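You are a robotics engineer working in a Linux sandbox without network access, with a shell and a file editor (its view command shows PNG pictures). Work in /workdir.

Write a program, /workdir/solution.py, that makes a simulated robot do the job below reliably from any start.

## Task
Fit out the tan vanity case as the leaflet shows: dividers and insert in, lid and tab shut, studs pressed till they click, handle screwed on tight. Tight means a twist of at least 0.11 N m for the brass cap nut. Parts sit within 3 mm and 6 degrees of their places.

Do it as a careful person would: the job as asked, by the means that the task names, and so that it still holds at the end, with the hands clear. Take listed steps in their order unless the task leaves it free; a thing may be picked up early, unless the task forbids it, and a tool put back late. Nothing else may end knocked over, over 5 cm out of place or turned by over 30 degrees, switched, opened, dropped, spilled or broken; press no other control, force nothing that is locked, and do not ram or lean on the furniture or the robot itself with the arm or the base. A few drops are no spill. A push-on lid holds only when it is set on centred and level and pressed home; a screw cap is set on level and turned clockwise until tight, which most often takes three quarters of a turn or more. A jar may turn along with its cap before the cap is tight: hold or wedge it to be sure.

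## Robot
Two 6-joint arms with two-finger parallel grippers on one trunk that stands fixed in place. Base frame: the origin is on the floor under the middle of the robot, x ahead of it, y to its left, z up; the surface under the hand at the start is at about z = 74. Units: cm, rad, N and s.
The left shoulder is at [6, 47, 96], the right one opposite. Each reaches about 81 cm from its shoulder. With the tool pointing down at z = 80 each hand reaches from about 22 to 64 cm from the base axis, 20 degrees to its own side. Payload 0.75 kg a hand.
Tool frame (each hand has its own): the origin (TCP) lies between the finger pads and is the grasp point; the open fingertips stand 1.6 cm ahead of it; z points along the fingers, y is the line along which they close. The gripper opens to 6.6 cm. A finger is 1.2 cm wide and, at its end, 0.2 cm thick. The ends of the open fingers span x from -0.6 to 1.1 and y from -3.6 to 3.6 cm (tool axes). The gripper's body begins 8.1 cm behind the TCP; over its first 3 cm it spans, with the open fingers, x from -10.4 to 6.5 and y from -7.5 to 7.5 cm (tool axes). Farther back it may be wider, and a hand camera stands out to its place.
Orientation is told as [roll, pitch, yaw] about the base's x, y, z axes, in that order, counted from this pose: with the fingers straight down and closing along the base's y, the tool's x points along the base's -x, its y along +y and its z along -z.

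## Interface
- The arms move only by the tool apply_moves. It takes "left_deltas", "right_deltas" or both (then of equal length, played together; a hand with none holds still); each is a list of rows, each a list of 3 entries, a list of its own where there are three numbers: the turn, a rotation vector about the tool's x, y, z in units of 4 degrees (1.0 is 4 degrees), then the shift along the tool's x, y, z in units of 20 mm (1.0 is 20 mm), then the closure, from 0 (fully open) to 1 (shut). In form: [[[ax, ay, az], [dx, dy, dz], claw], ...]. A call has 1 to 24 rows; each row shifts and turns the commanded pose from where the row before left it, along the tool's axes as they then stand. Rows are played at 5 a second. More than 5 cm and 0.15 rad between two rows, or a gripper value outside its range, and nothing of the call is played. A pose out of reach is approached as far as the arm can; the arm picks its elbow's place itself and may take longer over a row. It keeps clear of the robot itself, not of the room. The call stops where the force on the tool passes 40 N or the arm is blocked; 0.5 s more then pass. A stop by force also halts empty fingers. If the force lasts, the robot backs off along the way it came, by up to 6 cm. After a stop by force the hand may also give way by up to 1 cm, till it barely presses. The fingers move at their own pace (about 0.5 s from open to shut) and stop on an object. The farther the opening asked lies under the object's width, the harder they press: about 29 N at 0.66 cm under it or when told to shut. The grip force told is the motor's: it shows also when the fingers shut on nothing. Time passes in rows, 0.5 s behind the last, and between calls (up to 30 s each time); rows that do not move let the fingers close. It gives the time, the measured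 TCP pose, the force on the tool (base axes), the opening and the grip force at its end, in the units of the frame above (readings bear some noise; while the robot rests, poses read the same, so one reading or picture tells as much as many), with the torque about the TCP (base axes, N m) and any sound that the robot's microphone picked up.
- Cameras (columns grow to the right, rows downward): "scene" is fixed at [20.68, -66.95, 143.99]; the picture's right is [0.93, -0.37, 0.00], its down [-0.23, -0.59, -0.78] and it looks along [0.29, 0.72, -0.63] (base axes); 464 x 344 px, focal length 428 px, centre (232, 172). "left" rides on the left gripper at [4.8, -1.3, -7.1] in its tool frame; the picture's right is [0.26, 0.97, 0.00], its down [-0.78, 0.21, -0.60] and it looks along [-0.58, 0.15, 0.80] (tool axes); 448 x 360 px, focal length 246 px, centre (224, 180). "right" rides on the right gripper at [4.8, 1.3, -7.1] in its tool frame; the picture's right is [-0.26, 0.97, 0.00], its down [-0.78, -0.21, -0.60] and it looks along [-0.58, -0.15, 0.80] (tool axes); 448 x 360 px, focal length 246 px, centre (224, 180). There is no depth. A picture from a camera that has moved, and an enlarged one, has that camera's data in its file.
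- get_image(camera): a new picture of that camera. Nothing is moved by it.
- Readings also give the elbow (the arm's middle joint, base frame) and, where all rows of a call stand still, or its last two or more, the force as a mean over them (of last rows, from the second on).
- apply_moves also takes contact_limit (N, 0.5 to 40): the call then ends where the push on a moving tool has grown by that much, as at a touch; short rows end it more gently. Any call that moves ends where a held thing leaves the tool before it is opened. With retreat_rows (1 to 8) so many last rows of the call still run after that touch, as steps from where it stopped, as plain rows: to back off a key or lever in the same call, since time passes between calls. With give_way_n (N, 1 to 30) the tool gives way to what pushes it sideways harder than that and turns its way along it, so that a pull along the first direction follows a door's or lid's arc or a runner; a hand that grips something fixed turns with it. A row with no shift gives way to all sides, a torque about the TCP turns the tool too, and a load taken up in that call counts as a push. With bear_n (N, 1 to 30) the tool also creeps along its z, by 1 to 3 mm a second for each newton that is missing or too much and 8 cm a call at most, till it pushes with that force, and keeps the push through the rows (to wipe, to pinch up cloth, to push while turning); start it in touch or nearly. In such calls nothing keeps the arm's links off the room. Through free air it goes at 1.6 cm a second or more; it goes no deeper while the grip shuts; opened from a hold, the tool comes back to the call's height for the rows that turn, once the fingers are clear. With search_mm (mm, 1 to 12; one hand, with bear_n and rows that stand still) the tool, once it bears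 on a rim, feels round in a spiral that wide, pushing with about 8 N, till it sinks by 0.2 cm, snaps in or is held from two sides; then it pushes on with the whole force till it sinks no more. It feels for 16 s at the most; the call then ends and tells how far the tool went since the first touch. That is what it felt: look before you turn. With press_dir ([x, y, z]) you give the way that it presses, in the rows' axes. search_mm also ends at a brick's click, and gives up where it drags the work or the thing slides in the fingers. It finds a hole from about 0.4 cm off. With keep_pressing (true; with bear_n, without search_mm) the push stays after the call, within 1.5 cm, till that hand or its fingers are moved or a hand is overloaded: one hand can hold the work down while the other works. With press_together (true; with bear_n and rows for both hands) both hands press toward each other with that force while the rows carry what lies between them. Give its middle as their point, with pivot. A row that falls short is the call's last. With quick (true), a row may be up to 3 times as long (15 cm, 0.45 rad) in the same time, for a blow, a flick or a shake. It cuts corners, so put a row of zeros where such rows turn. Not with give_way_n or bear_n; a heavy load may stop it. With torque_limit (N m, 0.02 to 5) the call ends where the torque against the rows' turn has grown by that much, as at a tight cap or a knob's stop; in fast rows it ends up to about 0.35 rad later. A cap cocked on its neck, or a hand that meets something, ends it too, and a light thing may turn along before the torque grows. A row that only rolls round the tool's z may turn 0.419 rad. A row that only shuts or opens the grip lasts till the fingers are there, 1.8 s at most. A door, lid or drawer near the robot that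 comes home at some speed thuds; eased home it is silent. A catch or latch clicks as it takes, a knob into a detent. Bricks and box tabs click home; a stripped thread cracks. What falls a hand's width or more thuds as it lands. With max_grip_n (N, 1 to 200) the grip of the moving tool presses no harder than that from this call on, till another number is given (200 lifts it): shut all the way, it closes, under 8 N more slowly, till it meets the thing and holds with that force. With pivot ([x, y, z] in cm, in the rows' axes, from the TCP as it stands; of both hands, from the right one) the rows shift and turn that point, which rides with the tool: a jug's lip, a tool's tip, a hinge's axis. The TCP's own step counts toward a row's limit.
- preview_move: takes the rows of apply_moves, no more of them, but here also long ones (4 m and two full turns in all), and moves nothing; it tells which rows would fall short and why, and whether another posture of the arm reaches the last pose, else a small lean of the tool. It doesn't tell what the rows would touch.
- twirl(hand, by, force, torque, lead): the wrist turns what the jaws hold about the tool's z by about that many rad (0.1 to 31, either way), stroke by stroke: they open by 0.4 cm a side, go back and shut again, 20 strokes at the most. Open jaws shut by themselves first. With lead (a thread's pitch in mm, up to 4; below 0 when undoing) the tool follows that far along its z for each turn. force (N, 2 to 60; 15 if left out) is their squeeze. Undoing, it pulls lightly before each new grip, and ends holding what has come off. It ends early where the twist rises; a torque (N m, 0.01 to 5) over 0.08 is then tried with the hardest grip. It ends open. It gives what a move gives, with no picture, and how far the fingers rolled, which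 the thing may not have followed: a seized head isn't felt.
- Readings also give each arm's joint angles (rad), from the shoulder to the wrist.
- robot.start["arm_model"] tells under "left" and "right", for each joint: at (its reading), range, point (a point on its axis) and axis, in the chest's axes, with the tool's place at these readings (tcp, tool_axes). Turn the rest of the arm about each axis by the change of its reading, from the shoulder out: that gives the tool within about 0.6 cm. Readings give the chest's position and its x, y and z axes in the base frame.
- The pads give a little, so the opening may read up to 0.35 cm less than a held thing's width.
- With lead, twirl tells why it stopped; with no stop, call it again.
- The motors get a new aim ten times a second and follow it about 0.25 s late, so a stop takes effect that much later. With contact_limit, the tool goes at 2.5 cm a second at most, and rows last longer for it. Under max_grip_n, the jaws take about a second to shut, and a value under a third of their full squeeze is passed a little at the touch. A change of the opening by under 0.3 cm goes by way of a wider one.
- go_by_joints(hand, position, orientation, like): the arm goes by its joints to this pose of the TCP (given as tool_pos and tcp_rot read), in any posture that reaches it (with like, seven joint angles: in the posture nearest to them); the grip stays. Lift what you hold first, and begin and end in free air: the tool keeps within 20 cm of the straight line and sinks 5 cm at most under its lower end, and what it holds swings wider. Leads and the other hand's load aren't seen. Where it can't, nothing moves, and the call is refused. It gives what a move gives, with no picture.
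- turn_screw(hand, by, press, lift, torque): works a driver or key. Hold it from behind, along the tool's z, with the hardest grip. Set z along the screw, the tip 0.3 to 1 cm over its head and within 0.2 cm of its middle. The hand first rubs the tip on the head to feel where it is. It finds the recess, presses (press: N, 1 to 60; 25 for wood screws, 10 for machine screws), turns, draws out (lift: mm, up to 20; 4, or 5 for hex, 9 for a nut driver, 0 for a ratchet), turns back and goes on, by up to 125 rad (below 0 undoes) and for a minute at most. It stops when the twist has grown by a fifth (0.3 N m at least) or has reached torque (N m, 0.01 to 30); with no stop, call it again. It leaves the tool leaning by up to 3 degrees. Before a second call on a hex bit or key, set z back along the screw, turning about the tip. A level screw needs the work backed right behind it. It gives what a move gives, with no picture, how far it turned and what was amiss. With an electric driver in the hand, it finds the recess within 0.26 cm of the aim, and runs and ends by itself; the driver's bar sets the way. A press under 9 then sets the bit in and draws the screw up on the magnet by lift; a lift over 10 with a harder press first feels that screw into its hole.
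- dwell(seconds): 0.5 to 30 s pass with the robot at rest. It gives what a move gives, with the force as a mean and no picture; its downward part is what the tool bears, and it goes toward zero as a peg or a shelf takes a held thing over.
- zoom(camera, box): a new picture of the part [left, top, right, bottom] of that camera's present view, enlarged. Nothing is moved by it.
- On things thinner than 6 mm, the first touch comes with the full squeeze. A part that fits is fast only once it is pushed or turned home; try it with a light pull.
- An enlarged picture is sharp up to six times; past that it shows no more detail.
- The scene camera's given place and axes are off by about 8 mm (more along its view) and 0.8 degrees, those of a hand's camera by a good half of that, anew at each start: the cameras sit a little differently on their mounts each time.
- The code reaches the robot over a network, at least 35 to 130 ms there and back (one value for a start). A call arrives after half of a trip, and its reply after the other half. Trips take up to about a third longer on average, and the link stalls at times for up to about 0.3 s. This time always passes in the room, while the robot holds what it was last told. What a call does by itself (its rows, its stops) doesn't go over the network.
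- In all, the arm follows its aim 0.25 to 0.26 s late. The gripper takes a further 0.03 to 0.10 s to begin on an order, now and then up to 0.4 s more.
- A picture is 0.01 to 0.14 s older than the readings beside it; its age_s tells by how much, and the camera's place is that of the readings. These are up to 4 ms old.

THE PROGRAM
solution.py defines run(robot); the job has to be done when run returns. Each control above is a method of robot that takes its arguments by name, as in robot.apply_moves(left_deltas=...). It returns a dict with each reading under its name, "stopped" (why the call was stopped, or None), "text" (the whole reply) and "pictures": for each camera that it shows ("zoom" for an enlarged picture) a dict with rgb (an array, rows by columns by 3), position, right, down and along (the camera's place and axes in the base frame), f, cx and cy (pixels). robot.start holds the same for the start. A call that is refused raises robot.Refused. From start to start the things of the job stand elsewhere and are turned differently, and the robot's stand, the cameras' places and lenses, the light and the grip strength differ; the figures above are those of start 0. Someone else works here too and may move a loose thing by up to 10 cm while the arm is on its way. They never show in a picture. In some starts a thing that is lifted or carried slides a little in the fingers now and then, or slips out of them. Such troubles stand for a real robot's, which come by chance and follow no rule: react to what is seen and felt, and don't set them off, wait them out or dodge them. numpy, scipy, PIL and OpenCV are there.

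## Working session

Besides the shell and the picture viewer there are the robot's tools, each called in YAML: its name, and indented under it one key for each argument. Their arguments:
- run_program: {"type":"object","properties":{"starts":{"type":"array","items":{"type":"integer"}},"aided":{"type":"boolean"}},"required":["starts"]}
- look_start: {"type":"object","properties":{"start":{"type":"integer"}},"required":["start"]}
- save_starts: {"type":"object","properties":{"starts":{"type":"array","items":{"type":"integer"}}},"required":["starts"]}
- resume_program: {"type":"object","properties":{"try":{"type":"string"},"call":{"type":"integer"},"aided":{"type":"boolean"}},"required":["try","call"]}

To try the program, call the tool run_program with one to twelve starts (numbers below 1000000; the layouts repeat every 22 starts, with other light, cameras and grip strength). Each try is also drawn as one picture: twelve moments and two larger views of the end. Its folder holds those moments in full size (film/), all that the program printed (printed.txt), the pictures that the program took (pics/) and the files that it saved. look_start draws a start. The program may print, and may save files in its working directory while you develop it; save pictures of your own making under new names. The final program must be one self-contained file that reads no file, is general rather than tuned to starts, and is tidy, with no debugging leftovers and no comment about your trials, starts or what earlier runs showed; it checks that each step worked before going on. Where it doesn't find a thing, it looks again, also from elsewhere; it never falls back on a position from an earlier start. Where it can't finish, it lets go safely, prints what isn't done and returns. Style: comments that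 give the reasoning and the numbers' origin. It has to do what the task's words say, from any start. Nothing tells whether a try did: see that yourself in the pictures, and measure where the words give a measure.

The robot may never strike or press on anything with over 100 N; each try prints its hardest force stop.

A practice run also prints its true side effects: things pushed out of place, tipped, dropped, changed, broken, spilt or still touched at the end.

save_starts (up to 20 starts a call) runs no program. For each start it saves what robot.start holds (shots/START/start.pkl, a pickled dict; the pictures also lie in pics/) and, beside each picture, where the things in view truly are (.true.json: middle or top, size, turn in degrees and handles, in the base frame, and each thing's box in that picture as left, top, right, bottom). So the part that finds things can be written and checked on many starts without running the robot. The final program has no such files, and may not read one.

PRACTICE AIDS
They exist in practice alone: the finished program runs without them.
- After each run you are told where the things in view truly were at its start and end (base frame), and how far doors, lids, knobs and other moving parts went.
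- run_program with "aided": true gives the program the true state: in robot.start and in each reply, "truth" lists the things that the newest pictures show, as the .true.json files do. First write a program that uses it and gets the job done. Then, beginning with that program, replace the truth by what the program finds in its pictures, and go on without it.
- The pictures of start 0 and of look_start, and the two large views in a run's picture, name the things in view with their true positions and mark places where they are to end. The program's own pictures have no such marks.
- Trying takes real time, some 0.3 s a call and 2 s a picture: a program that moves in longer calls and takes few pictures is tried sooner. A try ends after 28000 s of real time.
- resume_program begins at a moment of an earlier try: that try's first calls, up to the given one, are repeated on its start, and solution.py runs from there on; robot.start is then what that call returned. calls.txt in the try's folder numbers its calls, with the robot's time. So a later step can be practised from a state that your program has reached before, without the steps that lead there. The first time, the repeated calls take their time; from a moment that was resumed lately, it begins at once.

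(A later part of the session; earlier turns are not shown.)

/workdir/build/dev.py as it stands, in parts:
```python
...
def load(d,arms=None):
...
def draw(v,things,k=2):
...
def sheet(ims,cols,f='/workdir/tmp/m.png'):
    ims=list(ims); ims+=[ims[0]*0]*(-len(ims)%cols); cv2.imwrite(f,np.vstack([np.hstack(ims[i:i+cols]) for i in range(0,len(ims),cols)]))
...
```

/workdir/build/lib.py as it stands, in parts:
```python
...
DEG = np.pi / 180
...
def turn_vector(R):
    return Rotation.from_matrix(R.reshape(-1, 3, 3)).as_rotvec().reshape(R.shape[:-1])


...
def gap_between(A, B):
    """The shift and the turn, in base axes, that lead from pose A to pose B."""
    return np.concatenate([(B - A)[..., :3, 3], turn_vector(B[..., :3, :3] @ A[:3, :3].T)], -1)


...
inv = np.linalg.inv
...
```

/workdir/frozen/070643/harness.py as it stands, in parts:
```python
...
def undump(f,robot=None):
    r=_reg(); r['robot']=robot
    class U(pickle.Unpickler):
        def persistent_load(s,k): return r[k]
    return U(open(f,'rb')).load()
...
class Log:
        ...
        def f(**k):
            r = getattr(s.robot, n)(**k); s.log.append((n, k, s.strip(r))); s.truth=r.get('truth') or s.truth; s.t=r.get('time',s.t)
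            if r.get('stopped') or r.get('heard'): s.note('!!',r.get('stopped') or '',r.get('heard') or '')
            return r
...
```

```bash
cd /workdir; cat src/75_case.py
```

```text
# ---------------------------------------------------------------- the case itself

# The open case is pinched by a wall, above the ribs of the grooves, or else by the edge of its lid.
CASE_GRIPS = [(0.5, pinches([(x, -5.22, 6.3) for x in (0, -2, 2, -5, 5)], (0, 180), SLANTS, 1.0)),
              (0.5, pinches([(x, y, 6.3) for x in (-8.7, 8.7) for y in (0.5, -1, -3)], (90, 270), SLANTS, 1.0)),
              (1.4, hinged(HINGE, LID_OPEN) @ pose(rx(np.pi / 2), [0, -4.7, 8.5])
               @ pinches([(-3.2, 0, 0), (3.2, 0, 0)], (0, 180), SLANTS[:5], 1.0))]
BALANCE = np.array([0, 2.5, 7])       # the open case's centre of mass, reckoned from its shape
CARRY = 4.5                           # the case is carried this high: over the handle, which stands 3 cm
# The case weighs about 6 N. The shoulder's motor stalls with it where the wrist's reach and 0.4 of the case's
# add up to 75 cm.
MOST_BURDEN = 72
CASE_SKIN = np.vstack([OPEN.skin, CASE_FLOOR])
TAB_GRIP = np.array([0, -5.74, 6.7])  # the middle of the tab's straight sides
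LID_LEANS = [(-10, 35), (10, 45), (-25, 15), (0, 10), (-30, -10)]


def lid_arcs(lid=LID_OPEN, tab=TAB_OPEN):
    """Ways, in the case's frame, for fingertips that hold the tab by its sides and lead the lid shut.
    The tab turns between them, so the hand's own lean at the start and at the end is free."""
    share = np.linspace(0, 1, 13)
    places = [moved(hinged(HINGE, lid * (1 - s)) @ hinged(TAB_HINGE, min(tab + s * lid, 100 * DEG)), [TAB_GRIP])[0]
              for s in share]                               # the tab's hinge stops at 100 degrees
    return np.array([pose(rx((first + (last - first) * share) * DEG) @ rz(heading * DEG) @ DOWN, places)
                     for heading in (90, 270) for first, last in LID_LEANS])


def tab_sweeps():
    """Ways for shut fingertips that fold the tab down and push it onto its stud. They lean away from the
    case by more than they taper, so that only their ends touch."""
    places = [(0, y, z) for y, z in ((-8.4, 11.5), (-8.3, 9), (-8.0, 7.6), (-7.5, 6.3), (-7.0, 5.6), (-5.9, 5.6))]
    return np.array([pose(rx(lean * DEG) @ ry(side * DEG) @ rz(heading * DEG) @ DOWN, places)
                     for heading, lean in ((0, 29), (90, 29), (180, 29), (270, 29)) for side in (0, -20, 20)])


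TAB_SWEEPS = tab_sweeps()
# All that the left hand must do at the case. Each task is a choice of ways, each way a run of poses.
PLUMB = pose(rz(np.array([0, 90, 180, 270]) * DEG) @ DOWN)[:, None]
TASKS = ([lid_arcs()[:, ::4], TAB_SWEEPS[:, ::5]]
         + [pose(rx(5 * DEG), [(0, 0, 5), (0, 0, 14)]) @ PLUMB[::2], pose(p=[(0, 0, 4), (0, 0, 14)]) @ PLUMB[3:]]
         + [pose(p=[(*at, 13)]) @ PLUMB[::2] for at in HOLES + POSTS + POSTS])


class CaseHandler(Handler):
    """Moves the case within reach and shuts it."""

    def awkwardness(self, T, margin=0.8):
        """How hard the job would be with the case at each of the poses T, or that margin farther away."""
        cost, far = np.zeros(len(T)), pose(p=margin * unit((T[:, :3, 3] - self.left.shoulder) * [1, 1, 0])) @ T
        for task in TASKS[::-1]:
            able = cost < 30
            if able.any():
                cost[able] += strain(self.left.solve(far[able, None, None] @ task)).max(2).min(1) / 2
        # The hand's body needs room round the case, and more in front of the tab.
        halo = moved(T, [*ring(1, 20, sides=12) * [15, 12, 1], (0, -14, 10), (0, -18, 16)])
        return cost + ((3 - self.bench.distance(halo, [])) ** 2).sum(1) / 4

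    def barring(self, part, T):
        """How much harder a loose part would be to take with the case at each of the poses T."""
        arms = [self.left] if kind_of(part) in STOOD else self.arms
        choices = [(cost + 1.5 * (arm is self.right), moved(part.T @ G, np.vstack([HAND, FINGER])))
                   for arm in arms for cost, G, _ in zip(*self.grips(arm, part, self.bench.others(part, self.case)))]
        if not choices:
            return 0.0
        costs, hands = map(np.array, zip(*choices))
        bulk = OPEN_BULK if kind_of(part) in (LONG, SHORT, INSERT) else BULK
        free = [Thing(bulk, place).distance(hands, 1.0).min(1) > 0.8 for place in T]
        return np.where(free, costs - costs.min(), 15).min(1)

    def case_move(self):
        """The best place for the case, the grip, its width and the parts that are in the way, or None."""
        arm, case, bench = self.left, self.case, self.bench
        x, y, heading = np.mgrid[26:58:2.0, 2:44:2.0, 0:360:12].reshape(3, -1)
        T = pose(rz(heading * DEG), np.c_[x, y, np.full(len(x), case.T[2, 3])])
        T = T[abs(norm(T[:, :2, 3] - arm.shoulder[:2]) - 42) < 11]
        T = np.vstack([[case.T], T[bench.bareness(moved(T, BODY.skin)).min(1) > 1]])
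        cost, crowding = self.awkwardness(T) + 0.03 * norm((T - case.T)[:, :3, 3]), {}
        price = {part: 2.5 + 3.5 * (part.shape is INSERT) + 8 * part.troubles
                 for part in self.loose(HANDLE, INSERT, *BRASSES)}
        for thing in bench.others(case):
            room = np.r_[4, thing.distance(moved(T[1:], CASE_SKIN), 4.0).min(1)]
            crowding[thing] = room < (1.8 if thing.shape in BRASSES else 1.2)
            cost += np.where(crowding[thing], price.get(thing, np.inf), 0.15 * (4 - room) ** 2)
        places = np.r_[0, 1 + np.argsort(cost[1:])[:500]]
        cost = cost[places] + sum(self.barring(part, T[places]) * ~crowding[part][places] / 2
                                  for part in self.loose(*GRIPS))
        widths = np.concatenate([np.full(len(G), width) for width, G in CASE_GRIPS])
        G = np.vstack([G for _, G in CASE_GRIPS])
        # The case would swing about the line between the fingers, the more the farther its mass is beside it.
        swing = np.cross(BALANCE - G[:, :3, 3], G[:, :3, 1])[:, 2]
        own = (swing / 2.5) ** 2 + 2 * (widths > 1) + (tilt_of(G @ pose(DOWN)) / 0.6) ** 2
        own += self.visit(arm, case.T @ G, 3.2, bench.things, 0) + np.maximum(self.burden(case.T, G) - MOST_BURDEN, 0) / 3
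        G, widths, own = G[np.isfinite(own)], widths[np.isfinite(own)], own[np.isfinite(own)]
        if not len(G):
            return None
        total = cost[:, None] + own / 2 + strain(arm.solve(T[places, None] @ G))
        total[~(self.burden(shift(z=CARRY) @ T[places, None], G) < MOST_BURDEN)] = np.inf
        lowest, best = cost[0] - 1, None                    # moving must be worth the trouble
        for k, g in zip(*np.unravel_index(np.argsort(total, axis=None)[:250], total.shape)):
            if total[k, g] + 0.5 >= lowest:
                break
            way, crossed = self.case_way(T[places[k]], G[g])
            blockers = [part for part in price if crowding[part][places[k]]]
            crossed = [part for part in crossed if part not in blockers]
            if way is not None and total[k, g] + sum(map(price.get, crossed)) < lowest:
                lowest = total[k, g] + sum(map(price.get, crossed))
                best = T[places[k]], G[g], widths[g], blockers + crossed
        note("case move", cost[0], lowest, best and Thing(OPEN, best[0]), best and best[1][:3, 3], *(best[3] if best else []))
        return best

    def burden(self, T, G):
        """A measure of the load on the shoulder with the case at the poses T, held at G."""
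        lever = norm((moved(T, [BALANCE])[..., 0, :] - self.left.shoulder)[..., :2])
        return self.left.reach(np.nan_to_num(self.left.solve(T @ G), nan=0.8)) + 0.4 * lever

    def case_way(self, goal, G):
        """Poses that take the case to a goal, or None, and the loose parts that lie in that way. The case is
        drawn nearer till the arm can lift it, and then carried level, just over the small parts."""
        arm, movable = self.left, self.loose(HANDLE, INSERT, *BRASSES)
        inward, share = unit((arm.shoulder - self.case.middle) * [1, 1, 0]), np.linspace(0, 1, 25)
        best = None, []
        for veer in (0, 0.6, -0.6):
            drag = pose(p=np.outer(np.arange(16), rz(veer) @ inward)) @ self.case.T
            drag = drag[:1 + (self.burden(shift(z=CARRY) @ drag, G) > MOST_BURDEN).sum()]
            ends = shift(z=CARRY) @ np.array([drag[-1], goal])
            q, step = arm.solve(ends @ G), (ends[1] - ends[0])[:3, 3]
            if np.isnan(q).any() or veer and len(drag) == 1:
                continue
            # It turns the way round that the last joint allows.
            spin = yaw_of(inv(ends[0]) @ ends[1])
            spin += 2 * np.pi * np.round((np.diff(q[:, 5] - q[:, 0])[0] - spin) / (2 * np.pi))
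            for bow, rise, late in itertools.product((0, 4, -4), (0, 3), (1, 2.5, 0.5)):
                bend = np.outer(np.sqrt(np.sin(np.pi * share)), bow * unit(np.cross(UP, step)) + rise * UP)
                T = pose(rz(spin * share ** late) @ ends[0, :3, :3], ends[0, :3, 3] + np.outer(share, step) + bend)
                if self.burden(T, G).max() > MOST_BURDEN + 1.5 or not abs(np.diff(arm.solve(T @ G), axis=0)).max() < 1:
                    continue
                # It hangs 8 degrees askew, so its far edge is up to 2 cm lower than planned.
                skin = moved(np.vstack([shift(z=0.7) @ drag[1:], shift(z=-1.0) @ T[2:]]), CASE_SKIN)
                if self.bench.distance(skin, self.bench.others(self.case, *movable)).min() > 0.4:
                    crossed = [part for part in movable if part.distance(skin, 0.5).min() < 0.3]
                    if best[0] is None or len(crossed) < len(best[1]):
                        best = (drag, T), crossed
                    if not crossed:
                        return best
        return best

    def bring_case(self):
        """Stand the case where the left hand can do all that follows with its fingers pointing down."""
        arm, move = self.left, self.case_move()
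        if move is None:
            return
        goal, G, width, blockers = move
        drag, _ = self.case_way(goal, G)[0]
        for part in filter(None, map(self.confirm, blockers)):
            self.relay(part, [Thing(OPEN, T) for T in (drag[-1], *between(drag[-1], goal, 8))])
        self.find_case()
        way, _ = self.case_way(goal, G)
        if way is None:
            raise Setback("the case's way is not clear")
        drag, carry = [arm.solve(T @ G) for T in way]
        self.pick(arm, self.case, G, width + 2.2, width)
        try:
            arm.play(arm.aims_along(np.vstack([drag, carry[0]]), 0.6, fine=True))
            arm.glide(arm.tip(carry[0]))                # makes up for the sag under the load
            arm.play(arm.aims_along(carry, 0.9, fine=True))
        finally:
            self.lower_case()
        self.find_case()
        if self.awkwardness(self.case.T[None], 0.2)[0] > self.awkwardness(goal[None])[0] + 4:
            raise Setback("the case did not get to its place")

    def lower_case(self):
        arm = self.left
        T = arm.tip() @ arm.hold
        T = pose(rz(yaw_of(T)), [*T[:2, 3], self.case.T[2, 3]]) @ inv(arm.hold)
        for _ in range(3):            # as the table takes the load over, the arm springs up again
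            arm.glide(shift(z=-0.1) @ T, 0.4)
            note("down", arm.tip()[:3, 3] - T[:3, 3], arm.reply["left_force"])
            if arm.tip()[2, 3] < T[2, 3] + 0.2:
                break
        self.let_go(arm)
        self.put_case(T @ arm.hold)

    def easiest(self, ways, opening, things):
        """Of ways in the case's frame, the one that the left hand follows most easily, in the base frame."""
        T = self.case.T @ ways
        cost = self.bench.effort(self.left, T, opening, things).max(1) + 0.1 * np.arange(len(T)) / len(T)
        cost += strain(self.left.solve(T[:, 0] @ shift(z=-HOVER)))
        cost[abs(np.diff(self.left.solve(T), axis=1)).max((1, 2), initial=0) > 1] = np.inf
        if np.isinf(cost.min()):
            raise Setback("the left hand can't get at the case")
        note("way", cost.argmin(), cost.min())
        return T[cost.argmin()]

    def read_case(self):
        """Look at the case and tell the angles at which its lid and tab stand."""
        before, base = self.case.shape, hinged(HINGE, LID_OPEN * (self.case.shape is OPEN))
        self.bench.things.append(Thing(OPEN_BULK, self.case.T))       # the hand keeps clear of a lid that may be up
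        try:
            views = self.bench.inspect(self.use(self.left), Thing(TAB, self.case.T @ base @ hinged(TAB_HINGE, 1)), 2, 30)
        finally:
            self.bench.things.pop()
        if before is not OPEN:
            trials = [Thing(shape, self.case.T) for shape in (OPEN, TABLESS)]
            scores = [fit(trial, views, self.bench.others(self.case), [0.6, 0.6, *STILL[2:5], 0.08], 1.2) for trial in trials]
            note("read case", np.array(scores), trials[1])
            if max(scores) < SEEN:
                self.find_case()
                raise Setback("the case has moved")
            self.put_case(trials[np.argmax(scores)].T)

        def swung(shape, base, hinge, angles):
            trials = [Thing(shape, base @ hinged(hinge, angle * DEG)) for angle in angles]
            scores = [fit(trial, views, known, [0.1, 0.15, 0.15, 0.3 / shape.radius, 0.01, 0.01], 0.5) for trial in trials]
            note("swung", np.array(scores))
            known.append(trials[np.argmax(scores)])
            return -turn_vector((inv(base) @ known[-1].T)[:3, :3])[0]

        known = [Thing(BODY, self.case.T)]
        lid = swung(BARE_LID, self.case.T, HINGE, (0, 102, 96, 90, 84, 78, 72, 66))
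        tab = swung(TAB, self.case.T @ hinged(HINGE, lid), TAB_HINGE, range(0, 101, 14))
        note("angles", lid / DEG, tab / DEG)
        self.case.shape = OPEN if lid > 0.5 else AJAR if tab > 0.1 else SHUT
        return lid, tab

    def shut_lid(self, again):
        arm = self.use(self.left)
        if self.case.shape is OPEN:
            self.find_case()
        angles = self.read_case()
        if self.case.shape is not OPEN:
            return
        arc = self.easiest(lid_arcs(*angles), 4.6, self.bench.others(self.case, *self.fitted))
        arm.opening = 4.8
        self.bench.go(arm, arc[0] @ shift(z=-HOVER))
        arm.glide(arc[0], 0.8)
        arm.settle(arc[0], 0.12, 4)
        try:
            # A light grip lets the tab turn between the fingers.
            if not 2.4 < arm.grip(0, max_grip_n=5) < 3.2:
                raise Setback("the fingers missed the tab")
            self.case.shape = AJAR
            arm.play(arm.aims_along(arm.solve(arc), 0.6, fine=True))
            note("lid", arm.gap, arm.tip()[:3, 3] - arc[-1, :3, 3])
            arm.glide(shift(z=-1.0) @ arc[-1], 0.3)
        finally:
            arm.grip(4.6, max_grip_n=200)
        arm.glide(arm.tip() @ shift(z=-HOVER), 0.8)
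        self.read_case()
        if self.case.shape is OPEN:
            raise Setback("the lid is still open")

    def shut_tab(self, again):
        arm = self.use(self.left)
        if again:
            self.find_case()
        sweep = self.easiest(TAB_SWEEPS, 0, self.bench.others(self.case, *self.fitted) + [Thing(TABLESS, self.case.T)])
        arm.opening, arm.heard = 0, ""
        self.bench.go(arm, sweep[0])
        arm.play(arm.aims_along(arm.solve(sweep[:-1]), 0.5, fine=True))
        arm.settle(sweep[-2], 0.15, 3)
        for T in between(sweep[-2], sweep[-1], 0.25)[1:]:
            if "click" not in arm.heard:
                arm.nudge(T)
                note("tab", moved(inv(self.case.T), [arm.tip()[:3, 3]]))
        clicked = "click" in arm.heard
        arm.glide(sweep[-3] @ shift(z=-HOVER), 0.8)
        self.case.shape = SHUT
        self.read_case()
        if not (clicked or again and self.case.shape is SHUT):
            raise Setback("the tab did not click")
        self.case.shape = SHUT
```

```bash
cd /workdir; cat tools/pn.py tools/mont.py; python tools/pn.py 033_start13 112 150; cat src/45_kit.py
```

```text
import sys,pickle,glob,os
# pn.py RUN a b : picture files of the calls a..b
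d='/workdir/runs/'+sys.argv[1]; log=pickle.load(open(d+'/log.pkl','rb'))
fs=sorted((f for f in glob.glob(d+'/pics/*.png') if int(os.path.basename(f).split('_')[0])>0),key=lambda f:int(os.path.basename(f).split('_')[0]))
idx=[i for i,(n,k,r) in enumerate(log) if i and r['pictures']]; fs=fs[len(fs)-len(idx):]
print(*[f for i,f in zip(idx,fs) if int(sys.argv[2])<=i<=int(sys.argv[3])])
import sys,cv2,numpy as np
# usage: mont.py out cols scale files...
out=sys.argv[1]; cols=int(sys.argv[2]); sc=float(sys.argv[3]); fs=sys.argv[4:]
ims=[]
for f in fs:
    im=cv2.imread(f)
    im=cv2.resize(im,None,fx=sc,fy=sc,interpolation=cv2.INTER_CUBIC if sc>1 else cv2.INTER_AREA)
    cv2.putText(im,'/'.join(f.split('/')[-3:]).replace('pics/','')[-34:],(3,12),cv2.FONT_HERSHEY_SIMPLEX,0.4,(0,255,255),1)
    ims.append(im)
h=max(i.shape[0] for i in ims); w=max(i.shape[1] for i in ims)
rows=(len(ims)+cols-1)//cols
M=np.zeros((rows*h,cols*w,3),np.uint8)
for k,i in enumerate(ims):
    M[k//cols*h:k//cols*h+i.shape[0],k%cols*w:k%cols*w+i.shape[1]]=i
cv2.imwrite(out,M)
/workdir/runs/033_start13/pics/139_left.png /workdir/runs/033_start13/pics/147_left.png /workdir/runs/033_start13/pics/153_left.png /workdir/runs/033_start13/pics/158_zoom.png /workdir/runs/033_start13/pics/161_zoom.png /workdir/runs/033_start13/pics/173_zoom.png /workdir/runs/033_start13/pics/177_zoom.png


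# The kit, as measured in enlarged pictures. Each part's origin is the middle of its underside, and x runs
# along it. The case's hinge is on its +y side.
RIM, LID_TOP, POST_TOP = 7.8, 9.2, 11.2
HOLES = [(x, y) for x in (-7.5, 7.5) for y in (-4.1, 4.1)]
POSTS = [(-6.0, 0.0), (6.0, 0.0)]
HINGE, TAB_HINGE = shift(0, 5.625, RIM), shift(0, -5.74, 8.81)
LID_OPEN, TAB_OPEN = 101.7 * DEG, 85 * DEG
BODY = Shape(tray(8.95, 5.47, (0, 7.9), 0.5, 0.5, TAN, 0.24) + [block((-8.26, 8.26), (-4.75, 4.75), (0.5, 0.53), CREAM)]
             + [block((-8.31, 8.31), (s * 4.94, s * 4.97), (0.84, 7.57), CREAM) for s in (-1, 1)]
             + [block((s * 8.42, s * 8.45), (-4.85, 4.85), (0.84, 7.57), CREAM) for s in (-1, 1)])
BARE_LID = Shape([block((-8.97, 8.97), (-5.52, 5.52), (RIM, LID_TOP), TAN, 0.1),
                  block((-6.8, 6.8), (-3.55, 3.55), (RIM - 0.03, RIM), CREAM)], [(SEAM, frame(8.5, 5.0, LID_TOP))])
POST = Shape([turned([(0.3, LID_TOP), (0.3, POST_TOP - 0.15), (0.2, POST_TOP)], BRASS, sides=16)])
LID = BARE_LID.plus(POST, shift(*POSTS[0])).plus(POST, shift(*POSTS[1]))
TAB = Shape([Piece([(x, y, z) for y in (-5.9, -5.58) for x, z in
                    [(-1.46, 8.85), (1.46, 8.85), *ring(1.46, 0, 0, 6.06, 12)[6:, :2]]], WINE)])
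LONG = Shape([block((s * 0.26, s * 8.4), (-0.2, 0.2), (0, 4.4), WINE) for s in (-1, 1)]
             + [block((-0.3, 0.3), (-0.2, 0.2), (0, 2.15), WINE)])
SHORT = Shape([block((s * 0.26, s * 4.9), (-0.2, 0.2), (0, 4.4), WINE) for s in (-1, 1)]
              + [block((-0.3, 0.3), (-0.2, 0.2), (2.25, 4.4), WINE)])
INSERT = Shape(tray(8.3, 4.8, (0, 2.2), 0.4, 0.4, CREAM, 0.15)
               + [block((-0.66, 0.66), (-4.45, 4.45), (0.3, 2.6), WINE, 0.15)])
ARCH = [(-5.0, 0.22), (-4.3, 0.22), (-2.57, 2.65), (2.57, 2.65), (4.3, 0.22), (5.0, 0.22)]   # the strap's core
STRAP = [(y * s, z * t) for y, z in ((0.76, 0.06), (0.4, 0.22)) for s in (-1, 1) for t in (-1, 1)]
HANDLE = Shape([turned([(1.29, 0), (1.29, 0.38)], WINE, *at) for at in POSTS]
               + [Piece([(x, y, z + up) for x, z in ends for y, up in STRAP], WINE) for ends in zip(ARCH, ARCH[1:])],
               [(CREASE, ring(0.375, 0.38, *at, sides=8)) for at in POSTS])
COLLAR = Shape([turned([(1.4, 0), (1.4, 0.7)], BRASS, sides=32)],
               [(CREASE, ring(radius, z)) for radius in (0.37, 1.4) for z in (0, 0.7)])
NUT = Shape([turned([(0.88, 0)] + dome(0.88, 1.3, 2.0), BRASS)], [(CREASE, ring(0.88, 0))])
HEAD = Shape([turned([(0.69, 0.6)] + dome(0.69, 1.36, 1.68), BRASS)], [(CREASE, ring(0.69, z)) for z in (0.6, 1.36)])
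PIN = Shape([turned([(0.11, 0), (0.17, 0.1), (0.175, 0.3), (0.17, 0.6)], BRASS, sides=12)])
STUD = HEAD.plus(PIN)
BRASSES = [STUD, NUT, COLLAR]
NAMES = {LONG: "long divider", SHORT: "short divider", INSERT: "insert", STUD: "stud", COLLAR: "collar",
         HANDLE: "handle", NUT: "cap nut"}
# A divider with its seat in the stand, which hides all but its upper 3 cm.
SEAT = Shape([block((-5, 5), (-1.4, 1.4), (-0.6, 0), WOOD)]
             + [block((-3.5, 3.5), (s * 0.25, s * 0.75), (0, 1.4), WOOD) for s in (-1, 1)])
STOOD = {divider: Shape(divider.pieces + SEAT.pieces, core=Shape([block((-end, end), (-0.2, 0.2), (1.4, 4.4), WINE)]))
         for divider, end in ((LONG, 8.4), (SHORT, 4.9))}
# A finger's end in the fingertips' frame, on the +y side and shut.
FINGER = [(x, y, z) for xs, ys, z in (((-0.52, 0.52), (0, 0.13), 0), ((-2.8, 2.3), (0.65, 3.0), -6.6),
                                      ((-2.8, 2.3), (0.65, 3.4), -9)) for x in xs for y in ys]
FINGERS = [Shape([Piece(np.multiply(FINGER, [1, s, 1]), DARK)]) for s in (1, -1)]


def hinged(hinge, angle):
    return hinge @ pose(rx(-angle)) @ inv(hinge)


def case_shape(lid, tab):
    return BODY.plus(LID.plus(TAB, hinged(TAB_HINGE, tab)), hinged(HINGE, lid))


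OPEN, AJAR, SHUT = case_shape(LID_OPEN, TAB_OPEN), case_shape(0, TAB_OPEN), case_shape(0, 0)
TABLESS = BODY.plus(LID)
BULK = Shape([block((-9, 9), (-5.5, 5.5), (0, LID_TOP), TAN)])        # plain stand-ins for quick tests of clearance
OPEN_BULK = Shape([block((-9, 9), (-5.5, 5.5), (0, RIM), TAN)]).plus(
    LID.plus(TAB, hinged(TAB_HINGE, TAB_OPEN)), hinged(HINGE, LID_OPEN))
CASE_FLOOR = np.mgrid[-9:9.1:1.5, -5.5:5.6:1.375, 0:1].reshape(3, -1).T
NAMES[OPEN] = "case"


def fingers_at(T, gap):
    return [Thing(finger, T @ shift(y=s * gap / 2)) for finger, s in zip(FINGERS, (1, -1))]


def fingers_in(view):
    """The two fingers of the hand whose camera took a view."""
    return fingers_at(view.camera @ inv(view.arm.mount) @ view.arm.fingers, view.gap)
```

```bash
cd /workdir; python tools/mont.py tmp/m.png 3 1.1 $(python tools/pn.py 033_start13 112 136) $(python tools/pn.py 033_start13 214 230) 
```

```text
(no output)
```

View /workdir/tmp/m.png

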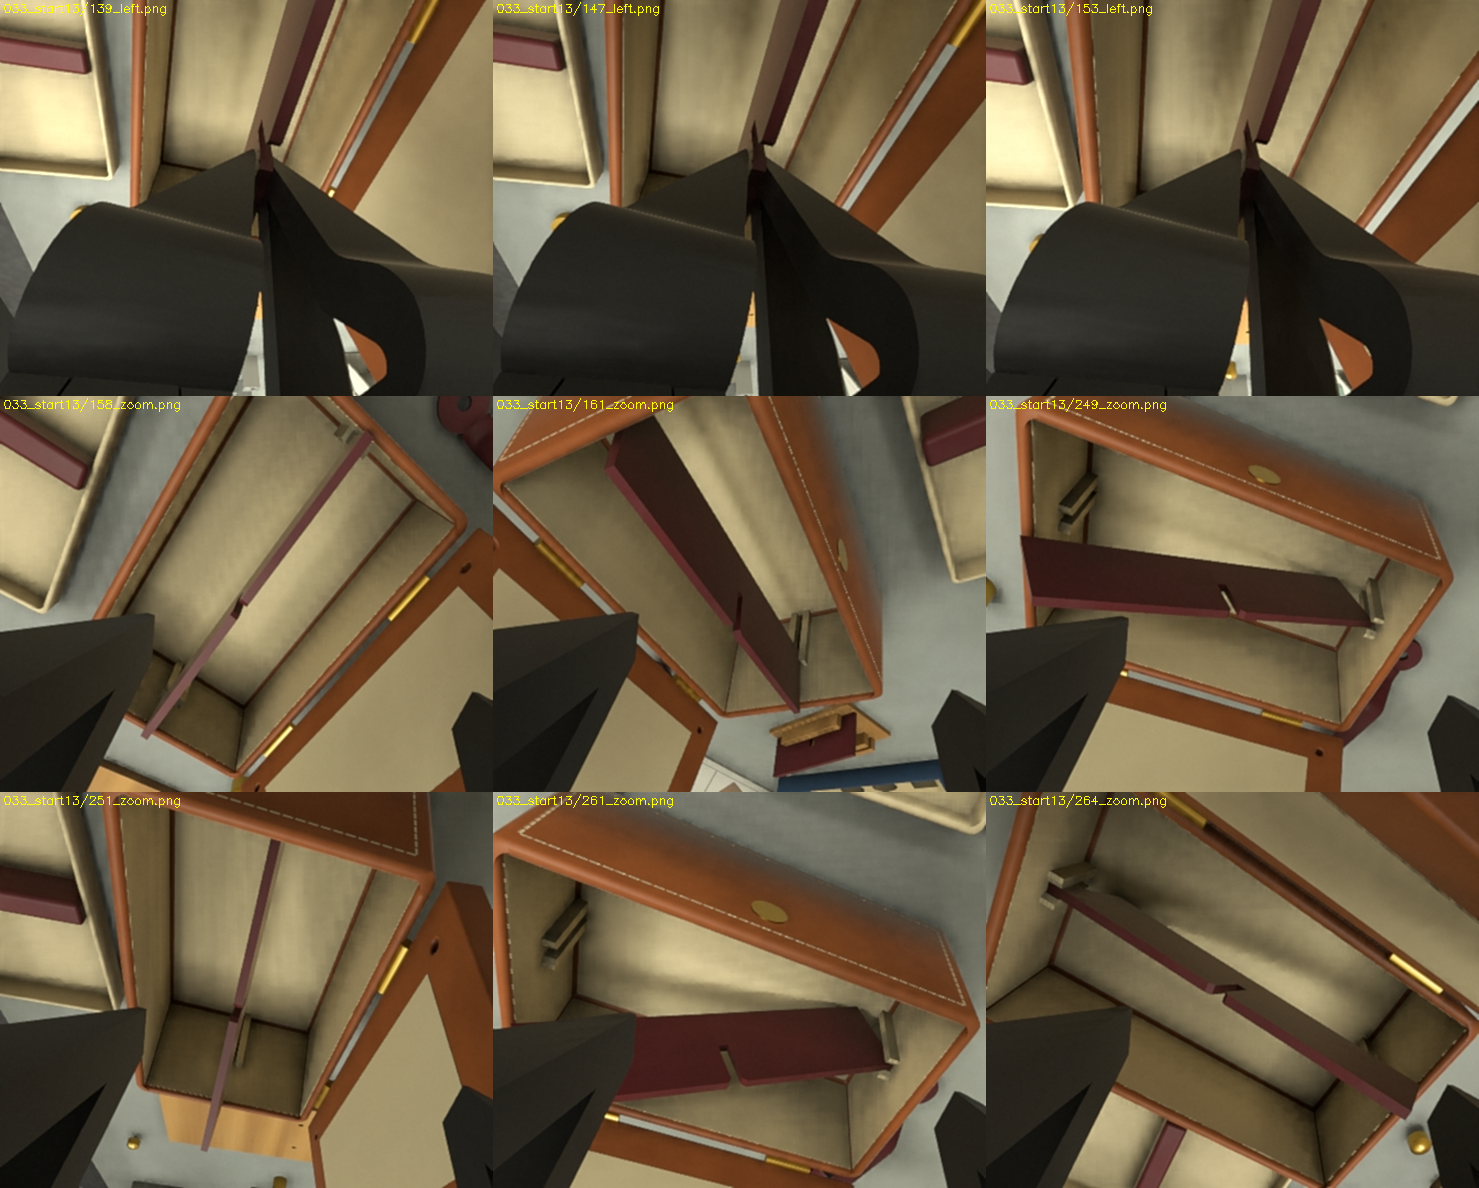

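```bash
cd /workdir; cat src/30_calib.py; sed -n 60,140p build/dev.py | grep -n "def " ; cat > tmp/t1.py <<'E'
from dev import *
ims=[]
for r,n in(('033_start13',115),('033_start13',196),('033_start13',345)):
    fs=sorted(glob.glob('/workdir/runs/%s/hold_*.pkl'%r)); f=min(fs,key=lambda f:abs(int(f[-8:-4])-n))
    v,things,tr,case=undump(f); A=v.arm; A.load.T=v.camera@inv(A.mount)@A.fingers@A.hold; print(f,A.hold,A.fingers,gap_between(A.told_mount,A.mount)); ims.append(draw(v,things))
sheet(ims[:2],2)
for d in sorted(glob.glob('/workdir/runs/03[23]_*')):
    J,_=undump(sorted(glob.glob(d+'/ck_*'))[0]); print(d[-7:],[ (np.r_[a.fingers[:3,3],turn_vector(a.fingers[:3,:3])/DEG], gap_between(a.told_mount,a.mount)[3:]/DEG) for a in J.arms][0])
E
cd build; python - <../tmp/t1.py
```

```text
# ---------------------------------------------------------------- calibration

def feature_tracks(views):
    """Spots of the room that three or more views show: a list of (view, pixel) sightings for each."""
    sift = cv2.SIFT_create(nfeatures=700, contrastThreshold=0.02, enable_precise_upscale=True)
    pixels, looks = [], []
    for view in views:
        # What is dark in nearly all pictures of a camera are its own fingers.
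        own = [other.rgb.max(2) < 0.6 * other.arm.white.max() for other in views if other.arm is view.arm]
        free = ~ndimage.binary_dilation(np.mean(own, 0) > 0.85, iterations=6)
        spots, look = sift.detectAndCompute(cv2.cvtColor(view.rgb, cv2.COLOR_RGB2GRAY), free.astype(np.uint8))
        pixels.append(np.reshape([spot.pt for spot in spots], (-1, 2)))
        looks.append(np.sqrt(look / look.sum(1, keepdims=True)) if len(spots) > 12 else None)
    parent = {}

    def root(sighting):
        while parent.setdefault(sighting, sighting) != sighting:
            sighting = parent[sighting]
        return sighting

    for i, j in itertools.combinations([k for k, look in enumerate(looks) if look is not None], 2):
        a, b = views[i], views[j]
        unlike = 1 - looks[i] @ looks[j].T
        best, two = unlike.argmin(1), np.partition(unlike, 1, axis=1)
        m = np.flatnonzero((two[:, 0] < 0.64 * two[:, 1]) & (unlike.argmin(0)[best] == np.arange(len(best))))
        # The two rays must nearly meet: within the 6 or 7 degrees that a camera may be off.
        skew = np.cross(a.rays(pixels[i][m]), b.rays(pixels[j][best[m]])) @ unit((b.camera - a.camera)[:3, 3])
        m = m[abs(skew) < 0.15]
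        if len(m) < 12:
            continue
        _, agree = cv2.findEssentialMat((pixels[i][m] - a.centre) / a.f, (pixels[j][best[m]] - b.centre) / b.f,
                                        np.eye(3), cv2.RANSAC, 0.99, 1 / a.f, 150)
        if agree is not None and agree.sum() > 10:
            for k in m[agree[:, 0] > 0]:
                parent[root((i, k))] = root((j, best[k]))
    tracks = {}
    for i, k in list(parent):
        tracks.setdefault(root((i, k)), []).append((i, pixels[i][k]))
    return [track for track in tracks.values() if len({i for i, _ in track}) == len(track) > 2]


def sums(index, values, count):
    total = np.zeros((count,) + values.shape[1:])
    np.add.at(total, index, values)
    return total


def calibrate(arms, views):
    """Bundle adjustment: find each arm's joint offsets, sag, footing and camera mount such that the rays to
    each tracked spot meet. Sets them, corrects the views, and returns the spots that are well fixed."""
    tracks = feature_tracks(views)
    if len(tracks) < 60:
        raise Setback("the pictures have too little in common to calibrate the arms")
    seen_in = np.array([i for track in tracks for i, _ in track])
    spot = np.array([k for k, track in enumerate(tracks) for _ in track])
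    slopes = np.array([(pixel - views[i].centre) / views[i].f for track in tracks for i, pixel in track])
    # How far off each number may be: joints by degrees and the camera by 5 mm and half a degree, as the
    # task says; the footing and the sag take up what is left. Each single view may be off a little too.
    spread = np.r_[[0.05] * 6, [0.3] * 3, [0.008] * 3, [0.3] * 3, [0.003] * 3, [0.01] * 3]
    spread = np.r_[np.tile(spread, len(arms)), np.tile([0.03] * 3 + [1e-3] * 3, len(views))]
    own = [[i for i, view in enumerate(views) if view.arm is arm] for arm in arms]
    joints = np.array([view.q for view in views])

    def cameras(x):
        C = twist(x[21 * len(arms):].reshape(-1, 6))
        for arm, index, y in zip(arms, own, x[:21 * len(arms)].reshape(-1, 21)):
            arm.offset, arm.mount, arm.sag = y[:6], arm.told_mount @ twist(y[6:12]), y[18:]
            arm.base = shift(*arm.shoulder) @ twist(y[12:18]) @ shift(*-arm.shoulder)
            C[index] = arm.tcp(joints[index]) @ arm.mount @ C[index]
        return C

    x, f = np.zeros(len(spread)), views[0].f
    C = cameras(x)[seen_in]
    rays = unit(np.einsum("nij,nj->ni", C[:, :3, :3], np.c_[slopes, np.ones(len(spot))]))
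    across = np.eye(3) - rays[:, :, None] * rays[:, None]
    X = np.linalg.solve(sums(spot, across, len(tracks)) + 1e-9 * np.eye(3),
                        sums(spot, across @ C[:, :3, 3:], len(tracks)))[..., 0]
    for slack in (20, 20, 10, 5, 3, 2, 1, 1, 0.7, 0.7, 0.7):              # pixels that a sighting may be off
        D = inv(cameras(x)) @ np.array([cameras(x + step) for step in 1e-5 * np.eye(len(x))[:21 * len(arms)]])
        G = np.concatenate([D[..., :3, 3], turn_vector(D[..., :3, :3])], -1).reshape(len(D), -1).T / 1e-5
        G = np.c_[G, np.eye(len(G))]                                      # the views' motion for each number
        C = cameras(x)[seen_in]
        Y = np.einsum("nji,nj->ni", C[:, :3, :3], X[spot] - C[:, :3, 3])
        ahead, depth = Y[:, 2] > 5, np.maximum(Y[:, 2:], 5)
        miss = f * (Y[:, :2] / depth - slopes)
        weight = np.sqrt(ahead / (1 + (norm(miss) / slack) ** 2))[:, None, None] / max(slack / 2, 0.4)
        lens = weight * f / depth[..., None] * (np.eye(3)[:2] - (Y[:, :2] / depth)[..., None] * UP)
        by_spot = lens @ np.swapaxes(C[:, :3, :3], 1, 2)
        by_view = np.concatenate([-lens, np.cross(lens, Y[:, None])], 2)
        spot_t, view_t, error = np.swapaxes(by_spot, 1, 2), np.swapaxes(by_view, 1, 2), weight * miss[..., None]
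        # The spots are eliminated from the normal equations (Schur's complement).
        loose = inv(sums(spot, spot_t @ by_spot, len(X)) + 1e-3 * np.eye(3))
        W = np.zeros((len(X), len(views), 6, 3))
        W[spot, seen_in] = view_t @ by_spot
        W = W.reshape(len(X), -1, 3)
        pull = sums(spot, spot_t @ error, len(X))
        S = linalg.block_diag(*sums(seen_in, view_t @ by_view, len(views))) - np.tensordot(W @ loose, W, [(0, 2)] * 2)
        g = sums(seen_in, view_t @ error, len(views)).ravel() - (W @ loose @ pull).sum(0)[:, 0]
        step = -np.linalg.solve(G.T @ S @ G + np.diag(spread ** -2), G.T @ g + x / spread ** 2)
        X, x = X - (loose @ (pull + (G @ step @ W)[..., None]))[..., 0], x + step
    for view, camera in zip(views, cameras(x)):
        view.camera = camera
    note("calibration", len(X), np.median(norm(miss)), x[:42].reshape(2, 21) * 1e3, x[42:].reshape(-1, 6).std(0) * 1e3, np.bincount(seen_in))
    if np.median(norm(miss)) > 1:
        raise Setback("the pictures don't agree on a calibration")
    return X[(sums(spot, 1.0 * (norm(miss) < 1), len(X)) > 2) & (np.trace(loose, axis1=1, axis2=2) < 0.5 ** 2)]
22:def crop(v,p,h=3.5):
25:def mosaic(V,k=5):
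33:def replay(run,h='left'):
43:def topmap(J,k=6,extra=()):
53:def state(run,n):
57:def views_of(run,a,b,J):
68:def notes(run,word):
70:def brief(t): return '%s%s t%d q%.2f'%(LET[kind_of(t)],t.middle.round(1),tilt_of(t.T)/DEG,t.quality) if t else '-'
/workdir/runs/033_start13/hold_0115.pkl [[-1.    0.   -0.    1.2 ]
 [ 0.    1.    0.    0.  ]
 [ 0.    0.   -1.    2.68]
 [ 0.    0.    0.    1.  ]] [[1.   0.   0.   0.34]
 [0.   1.   0.   0.  ]
 [0.   0.   1.   1.6 ]
 [0.   0.   0.   1.  ]] [-0.04 -0.34  0.18 -0.01  0.01  0.  ]
/workdir/runs/033_start13/hold_0196.pkl [[-1.    0.   -0.01  1.25]
 [ 0.    1.    0.    0.  ]
 [ 0.01  0.   -1.    2.79]
 [ 0.    0.    0.    1.  ]] [[1.   0.   0.   0.34]
 [0.   1.   0.   0.  ]
 [0.   0.   1.   1.6 ]
 [0.   0.   0.   1.  ]] [-0.04 -0.34  0.18 -0.01  0.01  0.  ]
/workdir/runs/033_start13/hold_0351.pkl [[ 0.94 -0.   -0.34  0.15]
 [-0.   -1.    0.    0.  ]
 [-0.34  0.   -0.94  3.03]
 [ 0.    0.    0.    1.  ]] [[1.   0.   0.   0.34]
 [0.   1.   0.   0.  ]
 [0.   0.   1.   1.6 ]
 [0.   0.   0.   1.  ]] [-0.04 -0.34  0.18 -0.01  0.01  0.  ]
start23 (array([0.34, 0.  , 1.6 , 0.  , 0.  , 0.  ]), array([0.16, 0.04, 0.1 ]))
start24 (array([0.34, 0.  , 1.6 , 0.  , 0.  , 0.  ]), array([-0.04,  0.08, -0.07]))
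start26 (array([0.34, 0.  , 1.6 , 0.  , 0.  , 0.  ]), array([ 0.26, -0.28,  0.  ]))
start27 (array([0.34, 0.  , 1.6 , 0.  , 0.  , 0.  ]), array([ 0.05, -0.05, -0.06]))
start28 (array([0.34, 0.  , 1.6 , 0.  , 0.  , 0.  ]), array([ 0.31, -0.52,  0.01]))
start29 (array([0.34, 0.  , 1.6 , 0.  , 0.  , 0.  ]), array([-0.02,  0.37,  0.12]))
start30 (array([0.34, 0.  , 1.6 , 0.  , 0.  , 0.  ]), array([0.08, 0.1 , 0.05]))
start31 (array([0.34, 0.  , 1.6 , 0.  , 0.  , 0.  ]), array([0.07, 0.13, 0.04]))
start32 (array([0.34, 0.  , 1.6 , 0.  , 0.  , 0.  ]), array([ 0.26, -0.08,  0.09]))
start33 (array([0.34, 0.  , 1.6 , 0.  , 0.  , 0.  ]), array([-0.18,  0.13, -0.1 ]))
start12 (array([0.34, 0.  , 1.6 , 0.  , 0.  , 0.  ]), array([-0.1 ,  0.06, -0.12]))
start13 (array([0.34, 0.  , 1.6 , 0.  , 0.  , 0.  ]), array([-0.3 ,  0.4 ,  0.18]))
start14 (array([0.34, 0.  , 1.6 , 0.  , 0.  , 0.  ]), array([ 0.09,  0.41, -0.04]))
start15 (array([0.34, 0.  , 1.6 , 0.  , 0.  , 0.  ]), array([ 0.64,  0.08, -0.05]))
start16 (array([0.34, 0.  , 1.6 , 0.  , 0.  , 0.  ]), array([-0.09, -0.1 ,  0.07]))
start17 (array([0.34, 0.  , 1.6 , 0.  , 0.  , 0.  ]), array([ 0.12, -0.08,  0.04]))
start18 (array([0.34, 0.  , 1.6 , 0.  , 0.  , 0.  ]), array([-0.03,  0.53, -0.1 ]))
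start19 (array([0.34, 0.  , 1.6 , 0.  , 0.  , 0.  ]), array([0.18, 0.26, 0.08]))
start20 (array([0.34, 0.  , 1.6 , 0.  , 0.  , 0.  ]), array([-0.1 ,  0.22,  0.08]))
start21 (array([0.34, 0.  , 1.6 , 0.  , 0.  , 0.  ]), array([ 0.36, -0.29, -0.12]))
```

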